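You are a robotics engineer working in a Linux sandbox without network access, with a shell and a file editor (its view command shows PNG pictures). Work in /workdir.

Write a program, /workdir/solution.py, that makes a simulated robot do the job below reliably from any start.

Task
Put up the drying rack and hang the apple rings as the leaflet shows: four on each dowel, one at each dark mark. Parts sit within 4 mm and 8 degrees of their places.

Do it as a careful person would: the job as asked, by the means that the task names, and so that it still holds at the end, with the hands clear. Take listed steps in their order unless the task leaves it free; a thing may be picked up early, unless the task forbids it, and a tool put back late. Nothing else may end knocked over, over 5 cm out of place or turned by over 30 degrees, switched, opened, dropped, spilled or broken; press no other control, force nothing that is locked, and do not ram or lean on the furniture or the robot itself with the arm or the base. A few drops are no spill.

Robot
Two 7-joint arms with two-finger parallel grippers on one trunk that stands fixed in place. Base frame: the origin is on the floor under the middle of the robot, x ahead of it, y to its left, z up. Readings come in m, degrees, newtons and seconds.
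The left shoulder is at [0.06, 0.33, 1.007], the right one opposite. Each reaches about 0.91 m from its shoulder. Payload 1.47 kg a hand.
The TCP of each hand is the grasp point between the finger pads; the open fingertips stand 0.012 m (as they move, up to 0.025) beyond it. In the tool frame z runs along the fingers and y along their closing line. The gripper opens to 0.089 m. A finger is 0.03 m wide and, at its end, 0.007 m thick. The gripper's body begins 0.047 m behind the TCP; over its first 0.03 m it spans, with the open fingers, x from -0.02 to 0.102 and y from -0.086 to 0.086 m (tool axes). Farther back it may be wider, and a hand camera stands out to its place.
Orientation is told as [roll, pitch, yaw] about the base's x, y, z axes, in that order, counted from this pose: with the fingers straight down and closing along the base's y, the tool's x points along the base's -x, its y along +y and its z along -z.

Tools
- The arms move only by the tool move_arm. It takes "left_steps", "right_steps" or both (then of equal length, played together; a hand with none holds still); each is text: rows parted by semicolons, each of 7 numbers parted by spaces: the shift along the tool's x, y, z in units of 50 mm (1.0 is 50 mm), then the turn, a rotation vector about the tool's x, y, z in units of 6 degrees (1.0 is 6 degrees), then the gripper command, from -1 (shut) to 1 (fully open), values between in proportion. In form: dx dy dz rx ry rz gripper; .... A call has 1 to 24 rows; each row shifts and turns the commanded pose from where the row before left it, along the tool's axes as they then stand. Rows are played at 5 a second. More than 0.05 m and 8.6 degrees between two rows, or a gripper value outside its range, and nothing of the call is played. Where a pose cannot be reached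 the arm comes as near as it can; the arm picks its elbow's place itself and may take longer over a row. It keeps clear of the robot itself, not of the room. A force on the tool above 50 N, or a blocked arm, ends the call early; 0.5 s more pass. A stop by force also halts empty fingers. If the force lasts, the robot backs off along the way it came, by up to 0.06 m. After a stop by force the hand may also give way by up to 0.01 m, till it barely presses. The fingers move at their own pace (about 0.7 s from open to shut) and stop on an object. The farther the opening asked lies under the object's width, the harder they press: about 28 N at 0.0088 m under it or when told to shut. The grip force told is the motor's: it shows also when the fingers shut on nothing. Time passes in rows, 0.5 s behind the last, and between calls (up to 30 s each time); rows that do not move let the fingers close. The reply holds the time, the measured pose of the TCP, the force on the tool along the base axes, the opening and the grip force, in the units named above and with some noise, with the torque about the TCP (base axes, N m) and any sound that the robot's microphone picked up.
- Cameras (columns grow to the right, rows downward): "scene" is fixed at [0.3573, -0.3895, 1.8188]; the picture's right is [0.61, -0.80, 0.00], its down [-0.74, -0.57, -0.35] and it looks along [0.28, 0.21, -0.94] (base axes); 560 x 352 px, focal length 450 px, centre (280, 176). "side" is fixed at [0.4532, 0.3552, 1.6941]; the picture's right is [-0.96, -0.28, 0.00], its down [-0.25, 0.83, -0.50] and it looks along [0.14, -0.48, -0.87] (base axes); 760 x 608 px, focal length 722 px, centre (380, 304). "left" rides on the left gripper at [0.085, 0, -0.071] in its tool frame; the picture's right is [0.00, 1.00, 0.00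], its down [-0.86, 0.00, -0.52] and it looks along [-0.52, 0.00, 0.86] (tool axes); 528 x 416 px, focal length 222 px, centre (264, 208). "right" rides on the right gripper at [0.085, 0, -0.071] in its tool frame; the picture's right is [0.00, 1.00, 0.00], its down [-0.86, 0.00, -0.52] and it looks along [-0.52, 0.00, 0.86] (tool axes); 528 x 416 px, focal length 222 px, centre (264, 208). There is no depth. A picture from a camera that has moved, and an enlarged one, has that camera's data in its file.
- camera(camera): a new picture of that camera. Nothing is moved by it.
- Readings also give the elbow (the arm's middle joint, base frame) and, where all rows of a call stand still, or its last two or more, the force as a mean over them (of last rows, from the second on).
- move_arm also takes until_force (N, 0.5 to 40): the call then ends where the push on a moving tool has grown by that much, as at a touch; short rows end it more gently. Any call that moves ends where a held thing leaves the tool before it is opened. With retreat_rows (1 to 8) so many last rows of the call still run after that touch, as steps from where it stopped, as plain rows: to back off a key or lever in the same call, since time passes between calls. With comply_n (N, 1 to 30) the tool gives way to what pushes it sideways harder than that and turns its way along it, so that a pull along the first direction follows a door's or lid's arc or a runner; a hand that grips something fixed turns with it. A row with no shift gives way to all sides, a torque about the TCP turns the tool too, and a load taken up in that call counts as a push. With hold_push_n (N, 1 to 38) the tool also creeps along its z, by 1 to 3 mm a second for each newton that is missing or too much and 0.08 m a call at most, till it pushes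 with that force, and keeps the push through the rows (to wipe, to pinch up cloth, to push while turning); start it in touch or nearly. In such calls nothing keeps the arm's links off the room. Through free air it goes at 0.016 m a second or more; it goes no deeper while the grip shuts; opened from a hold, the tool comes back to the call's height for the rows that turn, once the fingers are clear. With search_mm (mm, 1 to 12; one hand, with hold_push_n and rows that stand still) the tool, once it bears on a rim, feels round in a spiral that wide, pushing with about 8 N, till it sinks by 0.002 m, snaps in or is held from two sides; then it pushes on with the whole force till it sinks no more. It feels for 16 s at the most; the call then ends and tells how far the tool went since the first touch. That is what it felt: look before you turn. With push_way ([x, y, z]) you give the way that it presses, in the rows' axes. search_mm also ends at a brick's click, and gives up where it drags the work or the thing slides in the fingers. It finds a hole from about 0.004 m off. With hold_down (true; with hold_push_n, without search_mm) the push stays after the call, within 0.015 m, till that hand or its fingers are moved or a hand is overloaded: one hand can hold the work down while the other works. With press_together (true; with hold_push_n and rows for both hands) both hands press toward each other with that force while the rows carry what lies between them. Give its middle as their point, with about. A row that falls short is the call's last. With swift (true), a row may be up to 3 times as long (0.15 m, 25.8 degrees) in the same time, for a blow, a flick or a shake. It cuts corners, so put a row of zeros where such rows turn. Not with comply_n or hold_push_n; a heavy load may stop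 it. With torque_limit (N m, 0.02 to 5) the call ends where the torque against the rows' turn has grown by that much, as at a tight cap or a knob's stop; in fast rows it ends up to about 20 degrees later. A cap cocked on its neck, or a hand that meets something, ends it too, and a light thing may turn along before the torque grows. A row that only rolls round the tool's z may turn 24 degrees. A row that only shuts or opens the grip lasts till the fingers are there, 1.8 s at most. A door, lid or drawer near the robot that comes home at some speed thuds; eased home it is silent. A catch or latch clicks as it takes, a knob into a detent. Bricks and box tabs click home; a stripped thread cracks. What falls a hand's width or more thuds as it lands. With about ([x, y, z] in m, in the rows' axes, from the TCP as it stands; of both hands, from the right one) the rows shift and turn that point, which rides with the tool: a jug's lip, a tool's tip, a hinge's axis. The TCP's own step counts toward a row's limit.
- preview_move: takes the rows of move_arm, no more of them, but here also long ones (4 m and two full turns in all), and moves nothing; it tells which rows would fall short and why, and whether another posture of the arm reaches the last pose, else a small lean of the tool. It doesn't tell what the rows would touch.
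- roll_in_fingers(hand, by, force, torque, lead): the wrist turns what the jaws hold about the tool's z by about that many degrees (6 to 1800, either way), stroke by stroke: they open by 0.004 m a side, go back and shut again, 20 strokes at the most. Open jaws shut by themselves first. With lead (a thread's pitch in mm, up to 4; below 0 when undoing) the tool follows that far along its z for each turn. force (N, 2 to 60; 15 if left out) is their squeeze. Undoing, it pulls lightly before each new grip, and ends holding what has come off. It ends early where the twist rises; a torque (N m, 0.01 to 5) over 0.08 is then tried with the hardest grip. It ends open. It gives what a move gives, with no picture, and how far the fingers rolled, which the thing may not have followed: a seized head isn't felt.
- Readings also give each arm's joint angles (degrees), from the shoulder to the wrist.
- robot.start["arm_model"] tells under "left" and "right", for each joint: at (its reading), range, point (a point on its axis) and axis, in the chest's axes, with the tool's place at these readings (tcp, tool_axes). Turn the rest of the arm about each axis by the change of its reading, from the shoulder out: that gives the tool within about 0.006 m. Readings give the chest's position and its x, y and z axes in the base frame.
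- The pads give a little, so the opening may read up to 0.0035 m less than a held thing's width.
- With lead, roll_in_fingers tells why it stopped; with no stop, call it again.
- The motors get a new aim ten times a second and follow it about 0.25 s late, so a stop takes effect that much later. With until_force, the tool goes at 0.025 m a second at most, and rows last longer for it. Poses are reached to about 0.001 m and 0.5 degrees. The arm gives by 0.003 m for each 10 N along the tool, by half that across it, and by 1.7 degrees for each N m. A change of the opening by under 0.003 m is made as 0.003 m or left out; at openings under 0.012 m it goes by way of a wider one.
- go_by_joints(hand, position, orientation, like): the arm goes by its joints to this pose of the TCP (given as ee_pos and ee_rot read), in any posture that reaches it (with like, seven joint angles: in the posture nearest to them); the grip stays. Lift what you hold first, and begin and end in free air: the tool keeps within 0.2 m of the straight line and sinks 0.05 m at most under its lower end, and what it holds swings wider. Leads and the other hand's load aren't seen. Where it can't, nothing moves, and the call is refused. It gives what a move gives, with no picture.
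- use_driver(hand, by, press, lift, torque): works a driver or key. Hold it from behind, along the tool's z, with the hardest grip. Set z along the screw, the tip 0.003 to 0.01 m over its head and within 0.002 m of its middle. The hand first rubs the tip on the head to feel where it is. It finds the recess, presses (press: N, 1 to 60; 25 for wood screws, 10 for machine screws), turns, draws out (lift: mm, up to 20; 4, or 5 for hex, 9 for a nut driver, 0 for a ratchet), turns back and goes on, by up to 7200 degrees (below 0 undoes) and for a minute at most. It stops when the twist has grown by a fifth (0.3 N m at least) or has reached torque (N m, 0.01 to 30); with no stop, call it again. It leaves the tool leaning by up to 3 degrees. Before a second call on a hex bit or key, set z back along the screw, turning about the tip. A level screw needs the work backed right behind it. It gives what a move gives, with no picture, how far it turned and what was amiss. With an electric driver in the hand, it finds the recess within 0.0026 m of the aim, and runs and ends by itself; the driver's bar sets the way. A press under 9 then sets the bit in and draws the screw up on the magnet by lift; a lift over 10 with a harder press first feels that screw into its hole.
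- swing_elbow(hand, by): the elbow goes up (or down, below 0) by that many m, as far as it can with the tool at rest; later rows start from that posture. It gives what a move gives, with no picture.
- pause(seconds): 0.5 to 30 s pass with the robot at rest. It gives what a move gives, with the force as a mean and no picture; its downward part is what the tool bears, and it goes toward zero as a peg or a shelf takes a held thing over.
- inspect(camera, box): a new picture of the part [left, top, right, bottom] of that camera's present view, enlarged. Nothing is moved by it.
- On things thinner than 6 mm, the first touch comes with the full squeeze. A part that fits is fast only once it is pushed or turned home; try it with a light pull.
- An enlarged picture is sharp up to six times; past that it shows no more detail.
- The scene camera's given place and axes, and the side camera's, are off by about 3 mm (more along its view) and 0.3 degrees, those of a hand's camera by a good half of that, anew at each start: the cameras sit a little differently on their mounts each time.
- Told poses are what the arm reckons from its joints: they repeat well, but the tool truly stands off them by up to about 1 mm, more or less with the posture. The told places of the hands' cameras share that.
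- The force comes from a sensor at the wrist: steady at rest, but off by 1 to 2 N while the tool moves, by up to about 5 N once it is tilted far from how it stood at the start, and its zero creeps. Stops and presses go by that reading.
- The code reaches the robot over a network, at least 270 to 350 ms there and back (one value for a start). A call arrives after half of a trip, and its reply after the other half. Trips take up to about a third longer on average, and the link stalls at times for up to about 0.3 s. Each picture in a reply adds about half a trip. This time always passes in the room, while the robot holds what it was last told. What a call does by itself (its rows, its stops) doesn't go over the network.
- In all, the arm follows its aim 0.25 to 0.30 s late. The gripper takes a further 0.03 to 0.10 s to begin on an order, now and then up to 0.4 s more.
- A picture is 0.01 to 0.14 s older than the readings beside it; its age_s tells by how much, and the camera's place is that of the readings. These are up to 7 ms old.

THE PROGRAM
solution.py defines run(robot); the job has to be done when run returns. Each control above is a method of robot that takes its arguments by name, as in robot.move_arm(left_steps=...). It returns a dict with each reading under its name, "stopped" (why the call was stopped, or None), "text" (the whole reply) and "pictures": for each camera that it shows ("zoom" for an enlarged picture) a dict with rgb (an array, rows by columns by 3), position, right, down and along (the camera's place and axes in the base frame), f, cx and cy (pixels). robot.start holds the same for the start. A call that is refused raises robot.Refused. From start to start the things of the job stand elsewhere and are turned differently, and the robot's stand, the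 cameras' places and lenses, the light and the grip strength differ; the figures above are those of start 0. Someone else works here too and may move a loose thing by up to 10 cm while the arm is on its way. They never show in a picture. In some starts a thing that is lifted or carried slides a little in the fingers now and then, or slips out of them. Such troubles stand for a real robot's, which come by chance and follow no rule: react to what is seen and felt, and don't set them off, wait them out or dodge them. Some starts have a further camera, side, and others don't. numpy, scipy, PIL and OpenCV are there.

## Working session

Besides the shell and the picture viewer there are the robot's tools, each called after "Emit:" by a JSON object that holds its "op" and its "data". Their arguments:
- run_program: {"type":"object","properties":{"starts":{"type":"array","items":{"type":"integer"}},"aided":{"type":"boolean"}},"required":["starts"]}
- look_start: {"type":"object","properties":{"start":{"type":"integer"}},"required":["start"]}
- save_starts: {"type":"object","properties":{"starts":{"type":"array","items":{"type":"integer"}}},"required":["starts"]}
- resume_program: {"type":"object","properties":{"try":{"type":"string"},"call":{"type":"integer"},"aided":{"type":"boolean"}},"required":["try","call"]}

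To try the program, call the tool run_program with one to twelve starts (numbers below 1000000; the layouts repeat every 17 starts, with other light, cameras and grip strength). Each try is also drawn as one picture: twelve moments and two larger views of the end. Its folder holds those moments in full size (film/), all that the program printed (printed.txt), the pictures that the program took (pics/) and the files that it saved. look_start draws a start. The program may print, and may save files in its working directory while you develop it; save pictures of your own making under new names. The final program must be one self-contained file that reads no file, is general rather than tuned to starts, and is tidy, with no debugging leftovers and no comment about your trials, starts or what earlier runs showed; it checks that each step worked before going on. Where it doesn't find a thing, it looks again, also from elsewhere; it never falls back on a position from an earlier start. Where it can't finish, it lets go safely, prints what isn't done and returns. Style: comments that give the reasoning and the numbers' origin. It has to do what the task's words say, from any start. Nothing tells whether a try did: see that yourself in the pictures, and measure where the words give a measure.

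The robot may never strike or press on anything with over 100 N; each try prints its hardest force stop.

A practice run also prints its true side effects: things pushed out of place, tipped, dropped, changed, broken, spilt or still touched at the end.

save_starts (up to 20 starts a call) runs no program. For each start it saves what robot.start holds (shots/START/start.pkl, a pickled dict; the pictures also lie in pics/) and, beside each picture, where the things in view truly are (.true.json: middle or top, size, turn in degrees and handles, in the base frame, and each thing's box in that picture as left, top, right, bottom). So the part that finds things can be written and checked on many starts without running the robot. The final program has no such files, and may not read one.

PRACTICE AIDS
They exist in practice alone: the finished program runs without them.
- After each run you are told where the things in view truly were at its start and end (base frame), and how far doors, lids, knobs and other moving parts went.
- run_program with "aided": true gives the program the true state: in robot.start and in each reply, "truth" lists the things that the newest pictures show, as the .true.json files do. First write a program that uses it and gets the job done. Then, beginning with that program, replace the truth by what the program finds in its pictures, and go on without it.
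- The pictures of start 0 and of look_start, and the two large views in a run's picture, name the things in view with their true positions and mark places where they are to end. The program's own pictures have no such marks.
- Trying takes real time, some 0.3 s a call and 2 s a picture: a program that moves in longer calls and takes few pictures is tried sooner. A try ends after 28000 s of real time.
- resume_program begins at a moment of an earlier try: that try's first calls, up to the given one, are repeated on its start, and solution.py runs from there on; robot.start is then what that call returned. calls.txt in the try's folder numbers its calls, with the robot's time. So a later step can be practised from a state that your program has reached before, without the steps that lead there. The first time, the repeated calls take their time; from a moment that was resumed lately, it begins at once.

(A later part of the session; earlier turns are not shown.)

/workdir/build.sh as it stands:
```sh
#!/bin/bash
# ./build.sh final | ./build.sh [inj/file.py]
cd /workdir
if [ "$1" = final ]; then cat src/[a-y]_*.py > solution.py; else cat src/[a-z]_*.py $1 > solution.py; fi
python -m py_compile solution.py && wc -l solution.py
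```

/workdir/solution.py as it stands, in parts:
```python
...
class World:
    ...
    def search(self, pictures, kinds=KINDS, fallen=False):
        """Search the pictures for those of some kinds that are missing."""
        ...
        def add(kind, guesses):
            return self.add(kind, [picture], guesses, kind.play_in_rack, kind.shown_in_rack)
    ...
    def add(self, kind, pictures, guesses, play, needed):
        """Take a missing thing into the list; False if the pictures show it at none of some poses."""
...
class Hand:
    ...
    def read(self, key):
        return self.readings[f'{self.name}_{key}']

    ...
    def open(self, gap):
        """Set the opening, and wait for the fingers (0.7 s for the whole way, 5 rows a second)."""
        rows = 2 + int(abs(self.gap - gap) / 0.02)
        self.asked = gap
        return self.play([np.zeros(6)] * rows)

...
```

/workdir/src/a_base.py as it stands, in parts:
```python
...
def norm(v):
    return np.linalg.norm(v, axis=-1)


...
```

```bash
cd /workdir && ./build.sh final && python - <<'E'
import ast,re,collections
src=open('solution.py').read()
t=ast.parse(src)
names=collections.Counter(re.findall(r'[A-Za-z_][A-Za-z_0-9]*',src))
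defs=set()
for n in ast.walk(t):
    if isinstance(n,(ast.FunctionDef,ast.ClassDef)): defs.add(n.name)
    if isinstance(n,ast.Name) and isinstance(n.ctx,ast.Store): defs.add(n.id)
    if isinstance(n,ast.Attribute) and isinstance(n.ctx,ast.Store): defs.add(n.attr)
    if isinstance(n,ast.arg): defs.add(n.arg)
print('used once:',[d for d in defs if names[d]<2])
print('max line',max(map(len,src.splitlines())))
print([l for l in src.splitlines() if re.search(r'truth|pickle|open\(.*[\'"]w|debug|TODO|run0|start ?[0-9]|trial|earlier run',l)])
print([l.strip() for l in src.splitlines() if 'print(' in l])
E
grep -n -B3 -A1 '^# -----' solution.py | head -80; (python -m pyflakes solution.py 2>&1 | head); rm -rf src_046; cp -r src src_046; cp solution.py final_046.py
```

```text
2226 solution.py
used once: ['run', '__mul__']
max line 130
[]
['print(trouble)', "print('not done:', '; '.join(faults))"]
39-    """A step did not work; the job looks around and takes it up again."""
40-
41-
42:# ---------------------------------------------------------------- poses
43-
--
136-    return Pose(place - R @ np.asarray(local), R)
137-
138-
139:# ---------------------------------------------------------------- shapes
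140-
--
461-                     span((0.03, 0.1), (-0.008, 0.008), (-0.16, -0.09))]         # its rod
462-
463-
464:# ---------------------------------------------------------------- pictures and outline fits
465-
--
576-    return max((fit(part, pictures, play, reach, others, s) for s in starts), key=lambda found: found[1])
577-
578-
579:# ---------------------------------------------------------------- finding things from scratch
580-
--
672-        peaks = np.argwhere((best > kind.likeness) & (best == cv2.dilate(best, np.ones((9, 9)))))
673-        for cell in sorted(peaks, key=lambda cell: -best[tuple(cell)])[:20]:
674-            yield ways[which[tuple(cell)]].shifted(np.r_[GRID_FROM + CELL * cell, 0])
675:# ---------------------------------------------------------------- what is where
676-
--
901-            self.rest = [Block(Pose(middle, on_it[0].R), REST_HALF + 0.022 * X * (len(on_it) == 1))]
902-
903-
904:# ---------------------------------------------------------------- arms and hands
905-
--
1460-        self.back_off()
1461-
1462-
1463:# ---------------------------------------------------------------- the job
1464-
python3.13: No module named pyflakes
```

```bash
cd /workdir && printf '\n\n' >> src/d_find.py && ./build.sh final && sed -n 670,680p solution.py && cp solution.py final_046.py && rm -rf src_046 && cp -r src src_046
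```

```text
2228 solution.py
            which[likeness > best] = i
            best = np.maximum(best, likeness)
        peaks = np.argwhere((best > kind.likeness) & (best == cv2.dilate(best, np.ones((9, 9)))))
        for cell in sorted(peaks, key=lambda cell: -best[tuple(cell)])[:20]:
            yield ways[which[tuple(cell)]].shifted(np.r_[GRID_FROM + CELL * cell, 0])


# ---------------------------------------------------------------- what is where

class World:
    """The things on the table. How far the job has come is read from where they are."""
```

Emit:
{"op": "run_program", "data": {"starts": [137,138,139,140,141,142,143,144,145,146,147,148], "aided": false}}

```text
start 137: the program ran to its end; ended at 724 s after 444 calls; force stops 0; side effects: none; picture: runs/046_start137/film.png
truly, at the start (base frame, m): drying rack base middle [0.723, -0.055, 0.76], turned -90.0 degrees; forked post middle [0.531, 0.135, 0.793], turned -66.0 degrees; forked post middle [0.538, 0.079, 0.793], turned -108.0 degrees; forked post middle [0.566, -0.262, 0.793], turned -93.0 degrees; forked post middle [0.531, -0.286, 0.793], turned -77.0 degrees; wooden dowel middle [0.548, -0.075, 0.768], turned -97.0 degrees; apple ring middle [0.665, 0.306, 0.759], turned 99.0 degrees; apple ring middle [0.657, 0.178, 0.76], turned 82.0 degrees; apple ring middle [0.925, 0.257, 0.754], turned -155.0 degrees; apple ring middle [0.76, 0.144, 0.76], turned -101.0 degrees; wooden dowel middle [0.592, -0.08, 0.768], turned -97.0 degrees; apple ring middle [0.649, -0.289, 0.76], turned -41.0 degrees; apple ring middle [0.636, -0.39, 0.76], turned -70.0 degrees; apple ring middle [0.764, -0.294, 0.76], turned -92.0 degrees; apple ring middle [0.788, -0.372, 0.76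], turned 9.0 degrees; dowel rest middle [0.569, -0.077, 0.759], turned -97.0 degrees
truly, at the end (base frame, m): drying rack base middle [0.723, -0.055, 0.76], turned -89.0 degrees; forked post middle [0.684, 0.049, 0.798], turned -89.0 degrees; forked post middle [0.759, 0.05, 0.798], turned -89.0 degrees; forked post middle [0.686, -0.161, 0.798], turned -89.0 degrees; forked post middle [0.762, -0.16, 0.798], turned -90.0 degrees; wooden dowel middle [0.684, -0.056, 0.833], turned -90.0 degrees; apple ring middle [0.76, -0.034, 0.827], turned -179.0 degrees; apple ring middle [0.761, -0.077, 0.827], turned 178.0 degrees; apple ring middle [0.759, 0.008, 0.827], turned 0.0 degrees; apple ring middle [0.761, -0.118, 0.827], turned 1.0 degrees; wooden dowel middle [0.76, -0.054, 0.833], turned -89.0 degrees; apple ring middle [0.684, -0.033, 0.827], turned -177.0 degrees; apple ring middle [0.686, -0.118, 0.827], turned -179.0 degrees; apple ring middle [0.685, 0.007, 0.827], turned -180.0 degrees; apple ring middle [0.684, -0.075, 0.827], turned 0.0 degrees; small blue board middle [0.708, 0.201, 0.753], turned -99.0 degrees

start 138: the program ran to its end; ended at 746 s after 464 calls; force stops 0; side effects: none; picture: runs/046_start138/film.png
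truly, at the start (base frame, m): drying rack base middle [0.716, -0.035, 0.76], turned -91.0 degrees; forked post middle [0.548, 0.199, 0.793], turned -58.0 degrees; forked post middle [0.542, 0.156, 0.793], turned -70.0 degrees; forked post middle [0.536, -0.186, 0.793], turned -94.0 degrees; forked post middle [0.536, -0.281, 0.793], turned -72.0 degrees; wooden dowel middle [0.555, -0.005, 0.768], turned -90.0 degrees; apple ring middle [0.638, 0.297, 0.76], turned -56.0 degrees; apple ring middle [0.66, 0.203, 0.76], turned -97.0 degrees; apple ring middle [0.823, 0.266, 0.758], turned 98.0 degrees; apple ring middle [0.748, 0.192, 0.76], turned -97.0 degrees; wooden dowel middle [0.599, -0.004, 0.768], turned -90.0 degrees; apple ring middle [0.663, -0.272, 0.76], turned -72.0 degrees; apple ring middle [0.645, -0.386, 0.76], turned -80.0 degrees; apple ring middle [0.774, -0.278, 0.76], turned -65.0 degrees; apple ring middle [0.75, -0.415, 0.76], turned -164.0 degrees; small blue board middle [0.71, 0.242, 0.753], turned -97.0 degrees
truly, at the end (base frame, m): drying rack base middle [0.717, -0.036, 0.76], turned -91.0 degrees; forked post middle [0.68, 0.07, 0.798], turned -91.0 degrees; forked post middle [0.756, 0.069, 0.798], turned -91.0 degrees; forked post middle [0.753, -0.141, 0.798], turned -91.0 degrees; forked post middle [0.677, -0.14, 0.798], turned -91.0 degrees; wooden dowel middle [0.679, -0.036, 0.833], turned -91.0 degrees; apple ring middle [0.756, 0.025, 0.827], turned -1.0 degrees; apple ring middle [0.754, -0.058, 0.827], turned -4.0 degrees; apple ring middle [0.756, -0.017, 0.827], turned 179.0 degrees; apple ring middle [0.754, -0.101, 0.827], turned -1.0 degrees; wooden dowel middle [0.755, -0.036, 0.833], turned -91.0 degrees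; apple ring middle [0.679, 0.029, 0.827], turned -179.0 degrees; apple ring middle [0.679, -0.055, 0.827], turned 179.0 degrees; apple ring middle [0.678, -0.013, 0.827], turned -180.0 degrees; apple ring middle [0.678, -0.098, 0.827], turned 179.0 degrees; small blue board middle [0.71, -0.338, 0.753], turned -83.0 degrees

start 139: the program ran to its end; ended at 929 s after 521 calls; force stops 0; side effects: none; picture: runs/046_start139/film.png
truly, at the start (base frame, m): drying rack base middle [0.727, -0.106, 0.76], turned -84.0 degrees; forked post middle [0.523, 0.082, 0.793], turned -80.0 degrees; forked post middle [0.575, 0.064, 0.793], turned -61.0 degrees; forked post middle [0.584, -0.323, 0.793], turned -107.0 degrees; forked post middle [0.564, -0.267, 0.793], turned -125.0 degrees; wooden dowel middle [0.556, -0.104, 0.768], turned -96.0 degrees; apple ring middle [0.654, 0.207, 0.76], turned -79.0 degrees; apple ring middle [0.65, 0.117, 0.76], turned 84.0 degrees; apple ring middle [0.781, 0.267, 0.76], turned 29.0 degrees; apple ring middle [0.758, 0.136, 0.76], turned -79.0 degrees; wooden dowel middle [0.6, -0.108, 0.768], turned -96.0 degrees; apple ring middle [0.655, -0.334, 0.76], turned -53.0 degrees; apple ring middle [0.705, -0.432, 0.76], turned -164.0 degrees; apple ring middle [0.755, -0.302, 0.76], turned -89.0 degrees; apple ring middle [0.916, -0.425, 0.754], turned -8.0 degrees; dowel rest middle [0.577, -0.106, 0.759], turned -96.0 degrees
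truly, at the end (base frame, m): drying rack base middle [0.726, -0.106, 0.76], turned -84.0 degrees; forked post middle [0.753, 0.002, 0.798], turned -84.0 degrees; forked post middle [0.677, -0.005, 0.798], turned -84.0 degrees; forked post middle [0.699, -0.215, 0.798], turned -84.0 degrees; forked post middle [0.775, -0.207, 0.798], turned -84.0 degrees; wooden dowel middle [0.688, -0.111, 0.833], turned -84.0 degrees; apple ring middle [0.761, -0.081, 0.827], turned 3.0 degrees; apple ring middle [0.77, -0.163, 0.827], turned -174.0 degrees; apple ring middle [0.757, -0.039, 0.827], turned -174.0 degrees; apple ring middle [0.767, -0.123, 0.827], turned 6.0 degrees; wooden dowel middle [0.764, -0.102, 0.833], turned -84.0 degrees; apple ring middle [0.687, -0.091, 0.827], turned -172.0 degrees; apple ring middle [0.691, -0.132, 0.827], turned -174.0 degrees; apple ring middle [0.681, -0.049, 0.827], turned -174.0 degrees; apple ring middle [0.696, -0.174, 0.827], turned 6.0 degrees; small blue board middle [0.706, 0.172, 0.753], turned -79.0 degrees
truly, parts that move: white tart box lid flap turns from 90 (shut) to 0 (open) degrees: 0 at the start, 0 to 0 on the way, 0 at the end

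start 140: the program ran to its end; ended at 740 s after 451 calls; force stops 0; side effects: none; picture: runs/046_start140/film.png
truly, at the start (base frame, m): drying rack base middle [0.722, -0.052, 0.76], turned -88.0 degrees; forked post middle [0.551, 0.205, 0.793], turned -111.0 degrees; forked post middle [0.55, 0.164, 0.793], turned -82.0 degrees; forked post middle [0.542, -0.241, 0.793], turned -60.0 degrees; forked post middle [0.578, -0.337, 0.793], turned -108.0 degrees; wooden dowel middle [0.55, -0.037, 0.768], turned -89.0 degrees; apple ring middle [0.645, 0.326, 0.76], turned 79.0 degrees; apple ring middle [0.649, 0.201, 0.76], turned -103.0 degrees; apple ring middle [0.757, 0.294, 0.76], turned 20.0 degrees; apple ring middle [0.738, 0.156, 0.76], turned 86.0 degrees; wooden dowel middle [0.594, -0.036, 0.768], turned -89.0 degrees; apple ring middle [0.657, -0.249, 0.76], turned -87.0 degrees; apple ring middle [0.598, -0.437, 0.754], turned -22.0 degrees; apple ring middle [0.746, -0.244, 0.76], turned -87.0 degrees; apple ring middle [0.827, -0.406, 0.754], turned -21.0 degrees; small blue board middle [0.704, -0.291, 0.753], turned -87.0 degrees
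truly, at the end (base frame, m): drying rack base middle [0.722, -0.052, 0.76], turned -88.0 degrees; forked post middle [0.681, 0.052, 0.798], turned -88.0 degrees; forked post middle [0.757, 0.055, 0.798], turned -88.0 degrees; forked post middle [0.763, -0.156, 0.798], turned -88.0 degrees; forked post middle [0.687, -0.158, 0.798], turned -88.0 degrees; wooden dowel middle [0.683, -0.053, 0.833], turned -88.0 degrees; apple ring middle [0.759, 0.014, 0.827], turned -178.0 degrees; apple ring middle [0.762, -0.07, 0.827], turned -1.0 degrees; apple ring middle [0.76, -0.028, 0.827], turned -178.0 degrees; apple ring middle [0.763, -0.112, 0.827], turned -178.0 degrees; wooden dowel middle [0.76, -0.05, 0.833], turned -88.0 degrees; apple ring middle [0.682, -0.031, 0.827], turned -178.0 degrees; apple ring middle [0.684, -0.116, 0.827], turned -178.0 degrees; apple ring middle [0.682, 0.011, 0.827], turned -177.0 degrees; apple ring middle [0.683, -0.073, 0.827], turned -179.0 degrees; small blue board middle [0.703, 0.234, 0.753], turned -103.0 degrees

start 141: the program ran to its end; ended at 744 s after 421 calls; force stops 0; side effects: none; picture: runs/046_start141/film.png
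truly, at the start (base frame, m): drying rack base middle [0.737, -0.09, 0.76], turned -88.0 degrees; forked post middle [0.538, 0.174, 0.793], turned -115.0 degrees; forked post middle [0.545, 0.098, 0.793], turned -102.0 degrees; forked post middle [0.547, -0.265, 0.793], turned -97.0 degrees; forked post middle [0.565, -0.365, 0.793], turned -69.0 degrees; wooden dowel middle [0.567, -0.09, 0.768], turned -86.0 degrees; apple ring middle [0.643, 0.235, 0.76], turned -158.0 degrees; apple ring middle [0.656, 0.118, 0.76], turned -46.0 degrees; apple ring middle [0.79, 0.284, 0.759], turned 18.0 degrees; apple ring middle [0.76, 0.193, 0.76], turned 6.0 degrees; wooden dowel middle [0.611, -0.086, 0.768], turned -86.0 degrees; apple ring middle [0.626, -0.301, 0.76], turned -89.0 degrees; apple ring middle [0.656, -0.462, 0.76], turned -108.0 degrees; apple ring middle [0.745, -0.307, 0.76], turned -79.0 degrees; apple ring middle [0.795, -0.43, 0.76], turned -29.0 degrees; dowel rest middle [0.588, -0.088, 0.759], turned -86.0 degrees
truly, at the end (base frame, m): drying rack base middle [0.736, -0.091, 0.76], turned -87.0 degrees; forked post middle [0.693, 0.012, 0.798], turned -87.0 degrees; forked post middle [0.769, 0.016, 0.798], turned -87.0 degrees; forked post middle [0.779, -0.194, 0.798], turned -87.0 degrees; forked post middle [0.703, -0.198, 0.798], turned -87.0 degrees; wooden dowel middle [0.698, -0.093, 0.833], turned -87.0 degrees; apple ring middle [0.772, -0.068, 0.827], turned 1.0 degrees; apple ring middle [0.778, -0.152, 0.827], turned 3.0 degrees; apple ring middle [0.772, -0.026, 0.827], turned -178.0 degrees; apple ring middle [0.776, -0.11, 0.827], turned 3.0 degrees; wooden dowel middle [0.774, -0.088, 0.833], turned -87.0 degrees; apple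 ring middle [0.697, -0.072, 0.827], turned -174.0 degrees; apple ring middle [0.701, -0.156, 0.827], turned -177.0 degrees; apple ring middle [0.696, -0.03, 0.827], turned -178.0 degrees; apple ring middle [0.7, -0.112, 0.827], turned -177.0 degrees; small blue board middle [0.71, -0.36, 0.753], turned -79.0 degrees
truly, parts that move: white tart box lid flap turns from 90 (shut) to 0 (open) degrees: 0 at the start, 0 to 0 on the way, 0 at the end

start 142: the program ran to its end; ended at 841 s after 479 calls; force stops 0; side effects: none; picture: runs/046_start142/film.png
truly, at the start (base frame, m): drying rack base middle [0.724, -0.144, 0.76], turned -86.0 degrees; forked post middle [0.525, 0.143, 0.793], turned -99.0 degrees; forked post middle [0.545, 0.069, 0.793], turned -92.0 degrees; forked post middle [0.526, -0.342, 0.793], turned -92.0 degrees; forked post middle [0.53, -0.422, 0.793], turned -96.0 degrees; wooden dowel middle [0.531, -0.133, 0.768], turned -90.0 degrees; apple ring middle [0.635, 0.185, 0.76], turned -24.0 degrees; apple ring middle [0.638, 0.092, 0.76], turned -61.0 degrees; apple ring middle [0.811, 0.194, 0.759], turned -144.0 degrees; apple ring middle [0.781, 0.087, 0.76], turned 137.0 degrees; wooden dowel middle [0.575, -0.133, 0.768], turned -90.0 degrees; apple ring middle [0.684, -0.425, 0.76], turned -169.0 degrees; apple ring middle [0.696, -0.526, 0.758], turned 32.0 degrees; apple ring middle [0.74, -0.349, 0.76], turned -72.0 degrees; apple ring middle [0.808, -0.437, 0.76], turned 75.0 degrees; dowel rest middle [0.552, -0.133, 0.759], turned -90.0 degrees
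truly, at the end (base frame, m): drying rack base middle [0.724, -0.144, 0.76], turned -85.0 degrees; forked post middle [0.677, -0.042, 0.799], turned -85.0 degrees; forked post middle [0.753, -0.036, 0.798], turned -85.0 degrees; forked post middle [0.77, -0.245, 0.798], turned -85.0 degrees; forked post middle [0.694, -0.253, 0.799], turned -86.0 degrees; wooden dowel middle [0.686, -0.147, 0.833], turned -86.0 degrees; apple ring middle [0.759, -0.12, 0.827], turned 5.0 degrees; apple ring middle [0.766, -0.204, 0.827], turned 3.0 degrees; apple ring middle [0.756, -0.077, 0.827], turned 5.0 degrees; apple ring middle [0.763, -0.16, 0.827], turned -175.0 degrees; wooden dowel middle [0.761, -0.14, 0.833], turned -85.0 degrees; apple ring middle [0.685, -0.126, 0.827], turned -177.0 degrees; apple ring middle [0.691, -0.21, 0.827], turned 4.0 degrees; apple ring middle [0.68, -0.083, 0.827], turned -174.0 degrees; apple ring middle [0.687, -0.168, 0.827], turned 5.0 degrees; small blue board middle [0.711, -0.405, 0.753], turned -72.0 degrees
truly, parts that move: white tart box lid flap turns from 90 (shut) to 0 (open) degrees: 0 at the start, 0 to 0 on the way, 0 at the end
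a hand lost what it held
a hand lost what it held

start 143: the program ran to its end; ended at 866 s after 512 calls; force stops 0; side effects: none; picture: runs/046_start143/film.png
truly, at the start (base frame, m): drying rack base middle [0.723, -0.147, 0.76], turned -88.0 degrees; forked post middle [0.521, 0.075, 0.793], turned -85.0 degrees; forked post middle [0.562, 0.027, 0.793], turned -72.0 degrees; forked post middle [0.545, -0.313, 0.793], turned -107.0 degrees; forked post middle [0.536, -0.436, 0.793], turned -103.0 degrees; wooden dowel middle [0.556, -0.156, 0.768], turned -96.0 degrees; apple ring middle [0.637, 0.154, 0.76], turned 12.0 degrees; apple ring middle [0.648, 0.063, 0.76], turned 4.0 degrees; apple ring middle [0.716, 0.185, 0.76], turned -10.0 degrees; apple ring middle [0.775, 0.073, 0.76], turned 82.0 degrees; wooden dowel middle [0.6, -0.161, 0.768], turned -96.0 degrees; apple ring middle [0.643, -0.37, 0.76], turned 106.0 degrees; apple ring middle [0.624, -0.496, 0.76], turned 135.0 degrees; apple ring middle [0.76, -0.39, 0.76], turned -22.0 degrees; apple ring middle [0.78, -0.528, 0.759], turned 135.0 degrees; dowel rest middle [0.577, -0.158, 0.759], turned -96.0 degrees
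truly, at the end (base frame, m): drying rack base middle [0.723, -0.147, 0.76], turned -88.0 degrees; forked post middle [0.682, -0.043, 0.798], turned -88.0 degrees; forked post middle [0.758, -0.041, 0.798], turned -88.0 degrees; forked post middle [0.764, -0.251, 0.798], turned -88.0 degrees; forked post middle [0.689, -0.253, 0.798], turned -88.0 degrees; wooden dowel middle [0.686, -0.149, 0.833], turned -88.0 degrees; apple ring middle [0.76, -0.125, 0.827], turned -178.0 degrees; apple ring middle [0.763, -0.167, 0.827], turned 2.0 degrees; apple ring middle [0.759, -0.083, 0.827], turned 1.0 degrees; apple ring middle [0.763, -0.21, 0.827], turned -178.0 degrees; wooden dowel middle [0.761, -0.147, 0.833], turned -88.0 degrees; apple ring middle [0.686, -0.127, 0.827], turned 1.0 degrees; apple ring middle [0.686, -0.17, 0.827], turned 3.0 degrees; apple ring middle [0.683, -0.085, 0.827], turned -178.0 degrees; apple ring middle [0.688, -0.211, 0.827], turned 4.0 degrees; small blue board middle [0.692, -0.436, 0.753], turned -85.0 degrees
truly, parts that move: white tart box lid flap turns from 90 (shut) to 0 (open) degrees: 0 at the start, 0 to 0 on the way, 0 at the end
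a hand lost what it held

start 144: the program ran to its end; ended at 744 s after 432 calls; force stops 0; side effects: none; picture: runs/046_start144/film.png
truly, at the start (base frame, m): drying rack base middle [0.717, -0.043, 0.76], turned -86.0 degrees; forked post middle [0.523, 0.173, 0.793], turned -82.0 degrees; forked post middle [0.576, 0.131, 0.793], turned -69.0 degrees; forked post middle [0.555, -0.203, 0.793], turned -75.0 degrees; forked post middle [0.586, -0.376, 0.793], turned -113.0 degrees; wooden dowel middle [0.543, -0.036, 0.768], turned -101.0 degrees; apple ring middle [0.63, 0.235, 0.76], turned -179.0 degrees; apple ring middle [0.64, 0.158, 0.76], turned -100.0 degrees; apple ring middle [0.764, 0.251, 0.76], turned -87.0 degrees; apple ring middle [0.769, 0.162, 0.76], turned -87.0 degrees; wooden dowel middle [0.586, -0.044, 0.768], turned -101.0 degrees; apple ring middle [0.622, -0.265, 0.759], turned 94.0 degrees; apple ring middle [0.639, -0.461, 0.754], turned 70.0 degrees; apple ring middle [0.788, -0.237, 0.76], turned 29.0 degrees; apple ring middle [0.74, -0.46, 0.754], turned 165.0 degrees; small blue board middle [0.717, -0.3, 0.753], turned -90.0 degrees
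truly, at the end (base frame, m): drying rack base middle [0.716, -0.043, 0.76], turned -86.0 degrees; forked post middle [0.672, 0.059, 0.798], turned -86.0 degrees; forked post middle [0.747, 0.064, 0.798], turned -86.0 degrees; forked post middle [0.761, -0.145, 0.798], turned -86.0 degrees; forked post middle [0.685, -0.15, 0.798], turned -86.0 degrees; wooden dowel middle [0.678, -0.046, 0.833], turned -86.0 degrees; apple ring middle [0.75, 0.023, 0.827], turned 4.0 degrees; apple ring middle [0.756, -0.062, 0.827], turned 4.0 degrees; apple ring middle [0.753, -0.02, 0.827], turned 4.0 degrees; apple ring middle [0.758, -0.104, 0.827], turned 4.0 degrees; wooden dowel middle [0.754, -0.04, 0.833], turned -86.0 degrees; apple ring middle [0.677, -0.025, 0.827], turned 3.0 degrees; apple ring middle [0.683, -0.108, 0.827], turned 4.0 degrees; apple ring middle [0.675, 0.019, 0.827], turned 6.0 degrees; apple ring middle [0.681, -0.066, 0.827], turned -178.0 degrees; small blue board middle [0.717, -0.3, 0.753], turned -90.0 degrees

start 145: the program ran to its end; ended at 770 s after 448 calls; force stops 0; side effects: none; picture: runs/046_start145/film.png
truly, at the start (base frame, m): drying rack base middle [0.717, -0.038, 0.76], turned -88.0 degrees; forked post middle [0.586, 0.186, 0.793], turned -68.0 degrees; forked post middle [0.536, 0.081, 0.793], turned -77.0 degrees; forked post middle [0.553, -0.27, 0.793], turned -76.0 degrees; forked post middle [0.553, -0.345, 0.793], turned -82.0 degrees; wooden dowel middle [0.551, -0.095, 0.768], turned -79.0 degrees; apple ring middle [0.581, 0.335, 0.754], turned -66.0 degrees; apple ring middle [0.664, 0.181, 0.76], turned -88.0 degrees; apple ring middle [0.733, 0.317, 0.76], turned -103.0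 degrees; apple ring middle [0.753, 0.185, 0.76], turned -88.0 degrees; wooden dowel middle [0.594, -0.087, 0.768], turned -79.0 degrees; apple ring middle [0.646, -0.295, 0.76], turned -83.0 degrees; apple ring middle [0.624, -0.422, 0.76], turned 154.0 degrees; apple ring middle [0.734, -0.284, 0.76], turned -83.0 degrees; apple ring middle [0.893, -0.354, 0.754], turned 161.0 degrees; dowel rest middle [0.572, -0.091, 0.759], turned -79.0 degrees
truly, at the end (base frame, m): drying rack base middle [0.717, -0.037, 0.76], turned -88.0 degrees; forked post middle [0.675, 0.066, 0.799], turned -88.0 degrees; forked post middle [0.751, 0.069, 0.798], turned -88.0 degrees; forked post middle [0.758, -0.141, 0.798], turned -88.0 degrees; forked post middle [0.682, -0.145, 0.799], turned -88.0 degrees; wooden dowel middle [0.679, -0.039, 0.833], turned -88.0 degrees; apple ring middle [0.753, 0.025, 0.827], turned 1.0 degrees; apple ring middle [0.758, -0.099, 0.827], turned 2.0 degrees; apple ring middle [0.755, -0.017, 0.827], turned 1.0 degrees; apple ring middle [0.756, -0.059, 0.827], turned 2.0 degrees; wooden dowel middle [0.755, -0.037, 0.833], turned -88.0 degrees; apple ring middle [0.678, -0.017, 0.827], turned -179.0 degrees; apple ring middle [0.679, -0.06, 0.827], turned 4.0 degrees; apple ring middle [0.677, 0.025, 0.827], turned -177.0 degrees; apple ring middle [0.681, -0.101, 0.827], turned 2.0 degrees; small blue board middle [0.695, -0.334, 0.753], turned -83.0 degrees

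start 146: the program ran to its end; ended at 839 s after 491 calls; force stops 0; side effects: none; picture: runs/046_start146/film.png
truly, at the start (base frame, m): drying rack base middle [0.723, -0.157, 0.76], turned -96.0 degrees; forked post middle [0.534, 0.102, 0.793], turned -56.0 degrees; forked post middle [0.542, 0.028, 0.793], turned -82.0 degrees; forked post middle [0.526, -0.375, 0.793], turned -75.0 degrees; forked post middle [0.572, -0.34, 0.793], turned -106.0 degrees; wooden dowel middle [0.534, -0.146, 0.768], turned -86.0 degrees; apple ring middle [0.661, 0.201, 0.759], turned 105.0 degrees; apple ring middle [0.635, 0.099, 0.76], turned -42.0 degrees; apple ring middle [0.803, 0.207, 0.758], turned 51.0 degrees; apple ring middle [0.784, 0.068, 0.76], turned 174.0 degrees; wooden dowel middle [0.578, -0.142, 0.768], turned -86.0 degrees; apple ring middle [0.638, -0.41, 0.76], turned -19.0 degrees; apple ring middle [0.617, -0.537, 0.76], turned 99.0 degrees; apple ring middle [0.739, -0.405, 0.76], turned -93.0 degrees; apple ring middle [0.767, -0.492, 0.76], turned 2.0 degrees; dowel rest middle [0.556, -0.144, 0.759], turned -86.0 degrees
truly, at the end (base frame, m): drying rack base middle [0.722, -0.158, 0.76], turned -95.0 degrees; forked post middle [0.694, -0.05, 0.799], turned -95.0 degrees; forked post middle [0.769, -0.057, 0.798], turned -95.0 degrees; forked post middle [0.75, -0.267, 0.798], turned -95.0 degrees; forked post middle [0.674, -0.261, 0.799], turned -95.0 degrees; wooden dowel middle [0.684, -0.155, 0.833], turned -95.0 degrees; apple ring middle [0.764, -0.099, 0.827], turned 175.0 degrees; apple ring middle [0.757, -0.184, 0.827], turned -5.0 degrees; apple ring middle [0.762, -0.14, 0.827], turned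 172.0 degrees; apple ring middle [0.752, -0.226, 0.827], turned 175.0 degrees; wooden dowel middle [0.759, -0.162, 0.833], turned -95.0 degrees; apple ring middle [0.687, -0.135, 0.827], turned 175.0 degrees; apple ring middle [0.678, -0.217, 0.827], turned -3.0 degrees; apple ring middle [0.69, -0.093, 0.827], turned 175.0 degrees; apple ring middle [0.682, -0.176, 0.827], turned -3.0 degrees; small blue board middle [0.692, -0.447, 0.753], turned -93.0 degrees
truly, parts that move: white tart box lid flap turns from 90 (shut) to 0 (open) degrees: 0 at the start, 0 to 0 on the way, 0 at the end
the post is not in its socket

start 147: the program ran to its end; ended at 778 s after 460 calls; force stops 0; side effects: none; picture: runs/046_start147/film.png
truly, at the start (base frame, m): drying rack base middle [0.737, -0.052, 0.76], turned -86.0 degrees; forked post middle [0.562, 0.198, 0.793], turned -51.0 degrees; forked post middle [0.56, 0.14, 0.793], turned -93.0 degrees; forked post middle [0.595, -0.19, 0.793], turned -91.0 degrees; forked post middle [0.533, -0.343, 0.793], turned -121.0 degrees; wooden dowel middle [0.55, -0.019, 0.768], turned -99.0 degrees; apple ring middle [0.66, 0.258, 0.76], turned -94.0 degrees; apple ring middle [0.654, 0.169, 0.76], turned -94.0 degrees; apple ring middle [0.883, 0.264, 0.754], turned -82.0 degrees; apple ring middle [0.747, 0.147, 0.76], turned 151.0 degrees; wooden dowel middle [0.594, -0.026, 0.768], turned -99.0 degrees; apple ring middle [0.639, -0.261, 0.76], turned -147.0 degrees; apple ring middle [0.634, -0.431, 0.754], turned -60.0 degrees; apple ring middle [0.754, -0.24, 0.76], turned 68.0 degrees; apple ring middle [0.777, -0.375, 0.76], turned 83.0 degrees; white tart box right back ear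 middle [0.562, 0.708, 0.751], turned to 0.0 degrees (shut 90.0, open 0.0)
truly, at the end (base frame, m): drying rack base middle [0.736, -0.052, 0.76], turned -87.0 degrees; forked post middle [0.693, 0.051, 0.798], turned -87.0 degrees; forked post middle [0.768, 0.055, 0.798], turned -87.0 degrees; forked post middle [0.78, -0.155, 0.798], turned -87.0 degrees; forked post middle [0.704, -0.159, 0.798], turned -87.0 degrees; wooden dowel middle [0.698, -0.055, 0.833], turned -87.0 degrees; apple ring middle [0.775, -0.029, 0.827], turned 3.0 degrees; apple ring middle [0.776, -0.072, 0.827], turned 3.0 degrees; apple ring middle [0.771, 0.012, 0.827], turned 3.0 degrees; apple ring middle [0.779, -0.114, 0.827], turned -177.0 degrees; wooden dowel middle [0.775, -0.051, 0.833], turned -87.0 degrees; apple ring middle [0.697, -0.034, 0.827], turned -177.0 degrees; apple ring middle [0.701, -0.117, 0.827], turned -177.0 degrees; apple ring middle [0.695, 0.009, 0.827], turned 3.0 degrees; apple ring middle [0.7, -0.075, 0.827], turned 4.0 degrees; small blue board middle [0.702, 0.211, 0.753], turned -94.0 degrees
truly, parts that move: white tart box right back ear turns from 90 (shut) to 0 (open) degrees: 0 at the start, 0 to 0 on the way, 0 at the end

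start 148: the program ran to its end; ended at 800 s after 459 calls; force stops 0; side effects: none; picture: runs/046_start148/film.png
truly, at the start (base frame, m): drying rack base middle [0.725, -0.156, 0.76], turned -100.0 degrees; forked post middle [0.568, 0.111, 0.793], turned -82.0 degrees; forked post middle [0.54, 0.058, 0.793], turned -95.0 degrees; forked post middle [0.571, -0.296, 0.793], turned -80.0 degrees; forked post middle [0.559, -0.367, 0.793], turned -109.0 degrees; wooden dowel middle [0.55, -0.138, 0.768], turned -92.0 degrees; apple ring middle [0.646, 0.215, 0.76], turned 101.0 degrees; apple ring middle [0.64, 0.127, 0.76], turned 69.0 degrees; apple ring middle [0.809, 0.177, 0.76], turned 43.0 degrees; apple ring middle [0.733, 0.073, 0.76], turned -109.0 degrees; wooden dowel middle [0.594, -0.139, 0.768], turned -92.0 degrees; apple ring middle [0.649, -0.426, 0.76], turned -143.0 degrees; apple ring middle [0.612, -0.516, 0.759], turned 155.0 degrees; apple ring middle [0.905, -0.399, 0.754], turned 115.0 degrees; apple ring middle [0.735, -0.547, 0.758], turned 88.0 degrees; dowel rest middle [0.572, -0.139, 0.759], turned -92.0 degrees
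truly, at the end (base frame, m): drying rack base middle [0.724, -0.155, 0.76], turned -100.0 degrees; forked post middle [0.705, -0.045, 0.798], turned -100.0 degrees; forked post middle [0.78, -0.058, 0.798], turned -100.0 degrees; forked post middle [0.744, -0.265, 0.798], turned -100.0 degrees; forked post middle [0.669, -0.252, 0.798], turned -100.0 degrees; wooden dowel middle [0.687, -0.149, 0.833], turned -100.0 degrees; apple ring middle [0.772, -0.099, 0.827], turned 170.0 degrees; apple ring middle [0.765, -0.142, 0.827], turned 170.0 degrees; apple ring middle [0.758, -0.183, 0.827], turned 170.0 degrees; apple ring middle [0.751, -0.225, 0.827], turned -10.0 degrees; wooden dowel middle [0.762, -0.161, 0.833], turned -100.0 degrees; apple ring middle [0.699, -0.086, 0.827], turned 173.0 degrees; apple ring middle [0.69, -0.127, 0.827], turned 171.0 degrees; apple ring middle [0.676, -0.21, 0.827], turned -10.0 degrees; apple ring middle [0.684, -0.169, 0.827], turned -11.0 degrees; small blue board middle [0.708, -0.433, 0.753], turned -95.0 degrees
truly, parts that move: white tart box lid flap turns from 90 (shut) to 0 (open) degrees: 0 at the start, 0 to 0 on the way, 0 at the end
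```

```bash
cd /workdir; ls runs/046_start146 runs/046_start146/film | head -40; ls runs/046_start146/pics | wc -l; cat runs/046_start146/printed.txt; cat st.py | head -40
```

```text
runs/046_start146:
calls.txt
film
film.png
pics
printed.txt
solution.py

runs/046_start146/film:
00_0s.png
01_35s.png
02_65s.png
03_115s.png
04_151s.png
05_215s.png
06_268s.png
07_368s.png
08_458s.png
09_630s.png
10_745s.png
11_839s.png
178
the post is not in its socket
import sys,pickle,glob
exec(open('src/a_base.py').read())
for f in sorted(sum([glob.glob('runs/%s*/fits.pkl'%a) for a in sys.argv[1:]],[])):
    L=pickle.load(open(f,'rb'));out=[];D=None;pre=None
    for e in L:
        t=e['truth']
        if e['kind']=='Dowel' and t: D=t
        if e['who']=='thread' and t and D:
            rel=lambda y:(y-D['yaw']+45)%90-45
            if e['play'][3]==5: pre=(rel(t['yaw']),t['tilt']-90)
            else:
                u=turn(Z,D['yaw'])@X;s=(np.array(t['centre'])-D['centre'])@u
                m=min(MARKS,key=lambda m:abs(m-s));a=e['after'][1][:,2]
                out.append('%d,%d>%d(%d) %.0f'%(*pre,rel(t['yaw']),rel(heading_of(a)),1e3*(s-m)))
    print(f.split('/')[1],' | '.join(out))
```

View /workdir/runs/046_start142/film.png

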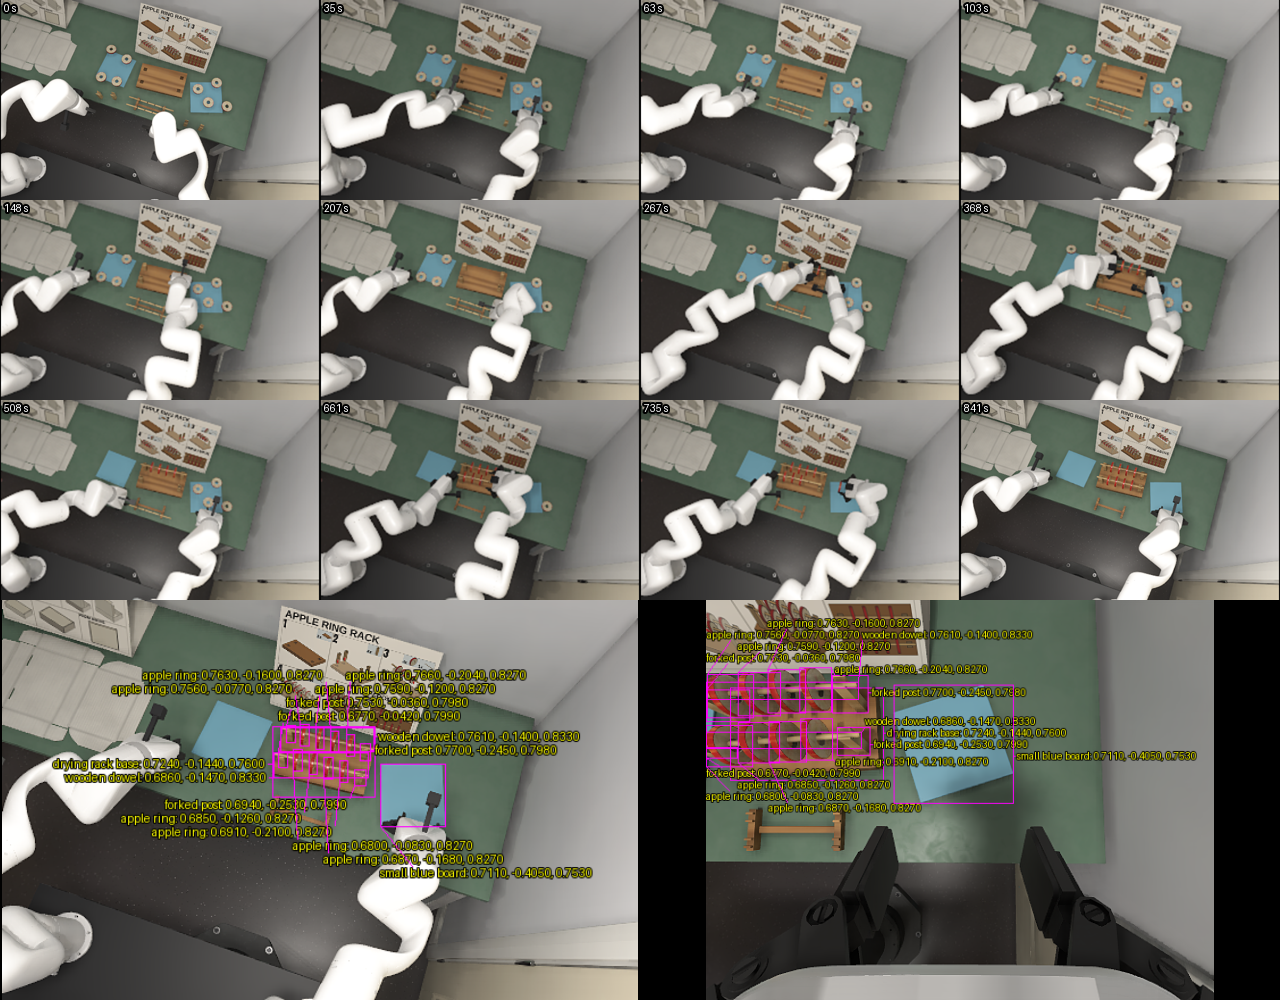

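```bash
cd /workdir && cat > w1.py <<'E'
import numpy as np
# base; posts; dowels; rings : x,y,turned (true end states)
D={
137:([.723,-.055,-89],[[.684,.049,-89],[.759,.05,-89],[.686,-.161,-89],[.762,-.16,-90]],[[.684,-.056,-90],[.76,-.054,-89]],[[.76,-.034,-179],[.761,-.077,178],[.759,.008,0],[.761,-.118,1],[.684,-.033,-177],[.686,-.118,-179],[.685,.007,-180],[.684,-.075,0]]),
138:([.717,-.036,-91],[[.68,.07,-91],[.756,.069,-91],[.753,-.141,-91],[.677,-.14,-91]],[[.679,-.036,-91],[.755,-.036,-91]],[[.756,.025,-1],[.754,-.058,-4],[.756,-.017,179],[.754,-.101,-1],[.679,.029,-179],[.679,-.055,179],[.678,-.013,-180],[.678,-.098,179]]),
139:([.726,-.106,-84],[[.753,.002,-84],[.677,-.005,-84],[.699,-.215,-84],[.775,-.207,-84]],[[.688,-.111,-84],[.764,-.102,-84]],[[.761,-.081,3],[.77,-.163,-174],[.757,-.039,-174],[.767,-.123,6],[.687,-.091,-172],[.691,-.132,-174],[.681,-.049,-174],[.696,-.174,6]]),
140:([.722,-.052,-88],[[.681,.052,-88],[.757,.055,-88],[.763,-.156,-88],[.687,-.158,-88]],[[.683,-.053,-88],[.76,-.05,-88]],[[.759,.014,-178],[.762,-.07,-1],[.76,-.028,-178],[.763,-.112,-178],[.682,-.031,-178],[.684,-.116,-178],[.682,.011,-177],[.683,-.073,-179]]),
141:([.736,-.091,-87],[[.693,.012,-87],[.769,.016,-87],[.779,-.194,-87],[.703,-.198,-87]],[[.698,-.093,-87],[.774,-.088,-87]],[[.772,-.068,1],[.778,-.152,3],[.772,-.026,-178],[.776,-.11,3],[.697,-.072,-174],[.701,-.156,-177],[.696,-.03,-178],[.7,-.112,-177]]),
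142:([.724,-.144,-85],[[.677,-.042,-85],[.753,-.036,-85],[.77,-.245,-85],[.694,-.253,-86]],[[.686,-.147,-86],[.761,-.14,-85]],[[.759,-.12,5],[.766,-.204,3],[.756,-.077,5],[.763,-.16,-175],[.685,-.126,-177],[.691,-.21,4],[.68,-.083,-174],[.687,-.168,5]]),
143:([.723,-.147,-88],[[.682,-.043,-88],[.758,-.041,-88],[.764,-.251,-88],[.689,-.253,-88]],[[.686,-.149,-88],[.761,-.147,-88]],[[.76,-.125,-178],[.763,-.167,2],[.759,-.083,1],[.763,-.21,-178],[.686,-.127,1],[.686,-.17,3],[.683,-.085,-178],[.688,-.211,4]]),
144:([.716,-.043,-86],[[.672,.059,-86],[.747,.064,-86],[.761,-.145,-86],[.685,-.15,-86]],[[.678,-.046,-86],[.754,-.04,-86]],[[.75,.023,4],[.756,-.062,4],[.753,-.02,4],[.758,-.104,4],[.677,-.025,3],[.683,-.108,4],[.675,.019,6],[.681,-.066,-178]]),
145:([.717,-.037,-88],[[.675,.066,-88],[.751,.069,-88],[.758,-.141,-88],[.682,-.145,-88]],[[.679,-.039,-88],[.755,-.037,-88]],[[.753,.025,1],[.758,-.099,2],[.755,-.017,1],[.756,-.059,2],[.678,-.017,-179],[.679,-.06,4],[.677,.025,-177],[.681,-.101,2]]),
146:([.722,-.158,-95],[[.694,-.05,-95],[.769,-.057,-95],[.75,-.267,-95],[.674,-.261,-95]],[[.684,-.155,-95],[.759,-.162,-95]],[[.764,-.099,175],[.757,-.184,-5],[.762,-.14,172],[.752,-.226,175],[.687,-.135,175],[.678,-.217,-3],[.69,-.093,175],[.682,-.176,-3]]),
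147:([.736,-.052,-87],[[.693,.051,-87],[.768,.055,-87],[.78,-.155,-87],[.704,-.159,-87]],[[.698,-.055,-87],[.775,-.051,-87]],[[.775,-.029,3],[.776,-.072,3],[.771,.012,3],[.779,-.114,-177],[.697,-.034,-177],[.701,-.117,-177],[.695,.009,3],[.7,-.075,4]]),
148:([.724,-.155,-100],[[.705,-.045,-100],[.78,-.058,-100],[.744,-.265,-100],[.669,-.252,-100]],[[.687,-.149,-100],[.762,-.161,-100]],[[.772,-.099,170],[.765,-.142,170],[.758,-.183,170],[.751,-.225,-10],[.699,-.086,173],[.69,-.127,171],[.676,-.21,-10],[.684,-.169,-11]]),
}
def check(D):
  for s,(b,P,W,R) in D.items():
    a=np.radians(b[2]+90);M=np.array([[np.cos(a),-np.sin(a)],[np.sin(a),np.cos(a)]])
    out=[]
    for L,ys,off in ((P,(-.105,.105),0),(W,(0,),0),(R,(-.063,-.021,.021,.063),90)):
        L=np.array(L,float);loc=(L[:,:2]-b[:2])@M
        pl=np.array([[x,y] for x in(-.038,.038) for y in ys])
        d=np.linalg.norm(loc[:,None]-pl,axis=2)
        assert sorted(d.argmin(1))==list(range(len(pl)))
        out.append('%.1f mm %d deg'%(1e3*d.min(1).max(),np.abs((L[:,2]-b[2]-off+90)%180-90).max()))
    print(s,'posts %s | dowels %s | rings %s'%tuple(out))
if __name__=='__main__': check(D)
E
python w1.py; grep -n -i "left the tool\|stopped" runs/046_start14[23]/calls.txt | cut -c1-220 | head; sed -n 1,3p runs/046_start146/calls.txt | cut -c1-200
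```

```text
137 posts 1.1 mm 1 deg | dowels 1.1 mm 1 deg | rings 2.2 mm 3 deg
138 posts 1.1 mm 0 deg | dowels 0.7 mm 0 deg | rings 1.9 mm 3 deg
139 posts 0.6 mm 0 deg | dowels 1.0 mm 0 deg | rings 2.2 mm 3 deg
140 posts 1.0 mm 0 deg | dowels 1.1 mm 0 deg | rings 2.2 mm 3 deg
141 posts 0.6 mm 0 deg | dowels 1.0 mm 0 deg | rings 2.1 mm 3 deg
142 posts 1.7 mm 1 deg | dowels 1.1 mm 1 deg | rings 1.7 mm 2 deg
143 posts 0.8 mm 0 deg | dowels 1.3 mm 0 deg | rings 1.7 mm 2 deg
144 posts 1.2 mm 0 deg | dowels 0.4 mm 0 deg | rings 2.2 mm 2 deg
145 posts 1.9 mm 0 deg | dowels 1.3 mm 0 deg | rings 2.4 mm 2 deg
146 posts 2.0 mm 0 deg | dowels 1.1 mm 0 deg | rings 3.1 mm 3 deg
147 posts 0.6 mm 0 deg | dowels 1.4 mm 0 deg | rings 2.2 mm 1 deg
148 posts 0.8 mm 0 deg | dowels 0.8 mm 0 deg | rings 1.5 mm 3 deg
1 1.6 s swing_elbow
2 5.7 s go_by_joints
3 7.5 s move_arm
```

```bash
cd /workdir && for s in 142 143 146; do echo == $s; ls runs/046_start$s/pics | grep png | tr '\n' ' ' | sed 's/.png//g' | cut -c1-1500; echo; awk '$4=="camera"{printf "%s(%ss) ", $1,$2}' runs/046_start$s/calls.txt; echo; done
```

```text
== 142
000_left 000_right 000_scene 000_side 006_zoom 009_zoom 011_zoom 016_zoom 019_zoom 021_zoom 022_left 023_right 027_left 029_left 032_left 035_right 037_right 040_right 045_zoom 058_zoom 065_zoom 072_zoom 082_zoom 089_zoom 096_zoom 106_zoom 116_zoom 122_zoom 130_zoom 141_zoom 145_zoom 160_zoom 166_zoom 178_zoom 185_zoom 186_zoom 193_zoom 206_zoom 216_zoom 217_zoom 224_zoom 235_zoom 246_zoom 247_zoom 254_zoom 266_zoom 274_zoom 275_zoom 281_zoom 282_zoom 287_zoom 304_zoom 310_zoom 324_zoom 329_zoom 340_zoom 345_zoom 358_zoom 365_zoom 366_zoom 372_zoom 385_zoom 393_zoom 394_zoom 398_zoom 410_zoom 417_zoom 419_zoom 423_zoom 438_left 439_right 441_right 443_right 445_right 450_zoom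 468_left 469_right 471_right 473_right 475_right 479_zoom 493_zoom 499_zoom 500_zoom 502_zoom 503_zoom 509_zoom 527_zoom 530_zoom 531_zoom 

18(26.5s) 19(27.0s) 22(33.1s) 24(35.3s) 26(38.6s) 28(42.0s) 30(44.5s) 32(48.1s) 388(699.5s) 389(700.0s) 391(703.0s) 393(705.7s) 395(708.6s) 417(745.0s) 418(745.7s) 420(748.8s) 422(751.5s) 424(754.2s) 
== 143
000_left 000_right 000_scene 000_side 005_zoom 007_zoom 009_zoom 015_zoom 017_zoom 019_zoom 021_left 022_right 026_left 028_left 031_left 033_right 035_right 038_right 043_zoom 059_zoom 069_zoom 076_zoom 086_zoom 097_zoom 104_zoom 112_zoom 118_zoom 124_zoom 135_zoom 142_zoom 147_zoom 162_zoom 167_zoom 183_zoom 192_zoom 193_zoom 199_zoom 211_zoom 221_zoom 222_zoom 228_zoom 242_zoom 248_zoom 249_zoom 255_zoom 266_zoom 272_zoom 273_zoom 279_zoom 280_zoom 289_zoom 303_zoom 308_zoom 320_zoom 323_zoom 335_zoom 348_zoom 360_zoom 366_zoom 377_zoom 383_zoom 394_zoom 406_zoom 407_zoom 413_zoom 425_zoom 431_zoom 432_zoom 436_zoom 450_left 451_right 454_right 456_right 458_right 461_zoom 466_zoom 481_zoom 488_zoom 489_zoom 493_zoom 504_zoom 512_zoom 513_zoom 515_zoom 516_zoom 525_zoom 547_zoom 553_zoom 563_zoom 564_zoom 565_zoom 

17(22.4s) 18(22.9s) 21(28.8s) 23(30.9s) 25(34.0s) 27(36.4s) 29(38.7s) 31(41.3s) 401(678.6s) 402(679.1s) 405(683.2s) 407(685.5s) 409(688.1s) 
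== 146
000_left 000_right 000_scene 000_side 006_zoom 009_zoom 011_zoom 016_zoom 018_zoom 021_zoom 022_left 023_right 027_left 029_left 032_left 034_right 037_right 039_right 045_zoom 054_zoom 066_zoom 073_zoom 086_zoom 098_zoom 101_left 102_right 104_left 107_left 109_left 111_right 114_right 116_right 119_zoom 123_zoom 134_zoom 141_zoom 146_zoom 155_zoom 163_zoom 169_zoom 189_zoom 193_zoom 207_zoom 219_zoom 220_zoom 226_zoom 239_zoom 247_zoom 248_zoom 253_zoom 264_zoom 271_zoom 272_zoom 278_zoom 289_zoom 297_zoom 298_zoom 304_zoom 305_zoom 314_zoom 333_zoom 341_zoom 356_zoom 368_zoom 382_zoom 387_zoom 398_zoom 403_zoom 414_zoom 424_zoom 425_zoom 431_zoom 444_zoom 450_zoom 451_zoom 456_zoom 471_zoom 480_zoom 481_zoom 486_zoom 499_zoom 506_zoom 507_zoom 511_zoom 512_zoom 521_zoom 537_zoom 540_zoom 541_zoom 

18(24.7s) 19(25.2s) 22(30.5s) 24(32.5s) 26(35.1s) 28(38.2s) 30(41.4s) 32(44.7s) 82(148.2s) 83(148.7s) 85(150.8s) 87(152.8s) 89(156.0s) 91(158.9s) 93(162.0s) 95(164.6s) 
```

```bash
cd /workdir && python - <<'E'
from PIL import Image, ImageDraw
L=[(142,'423_zoom'),(142,'441_right'),(142,'450_zoom'),(142,'471_right'),(143,'436_zoom'),(143,'454_right'),(143,'461_zoom'),(146,'098_zoom'),(146,'119_zoom')]
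S=Image.new('RGB',(3*500,3*394))
for i,(s,n) in enumerate(L):
    im=Image.open(f'runs/046_start{s}/pics/{n}.png').convert('RGB').resize((500,394))
    ImageDraw.Draw(im).text((4,4),f'{s} {n}',fill=(255,255,0))
    S.paste(im,(i%3*500,i//3*394))
S.save('pics/w_sheet046.png')
E
```

```text
(no output)
```

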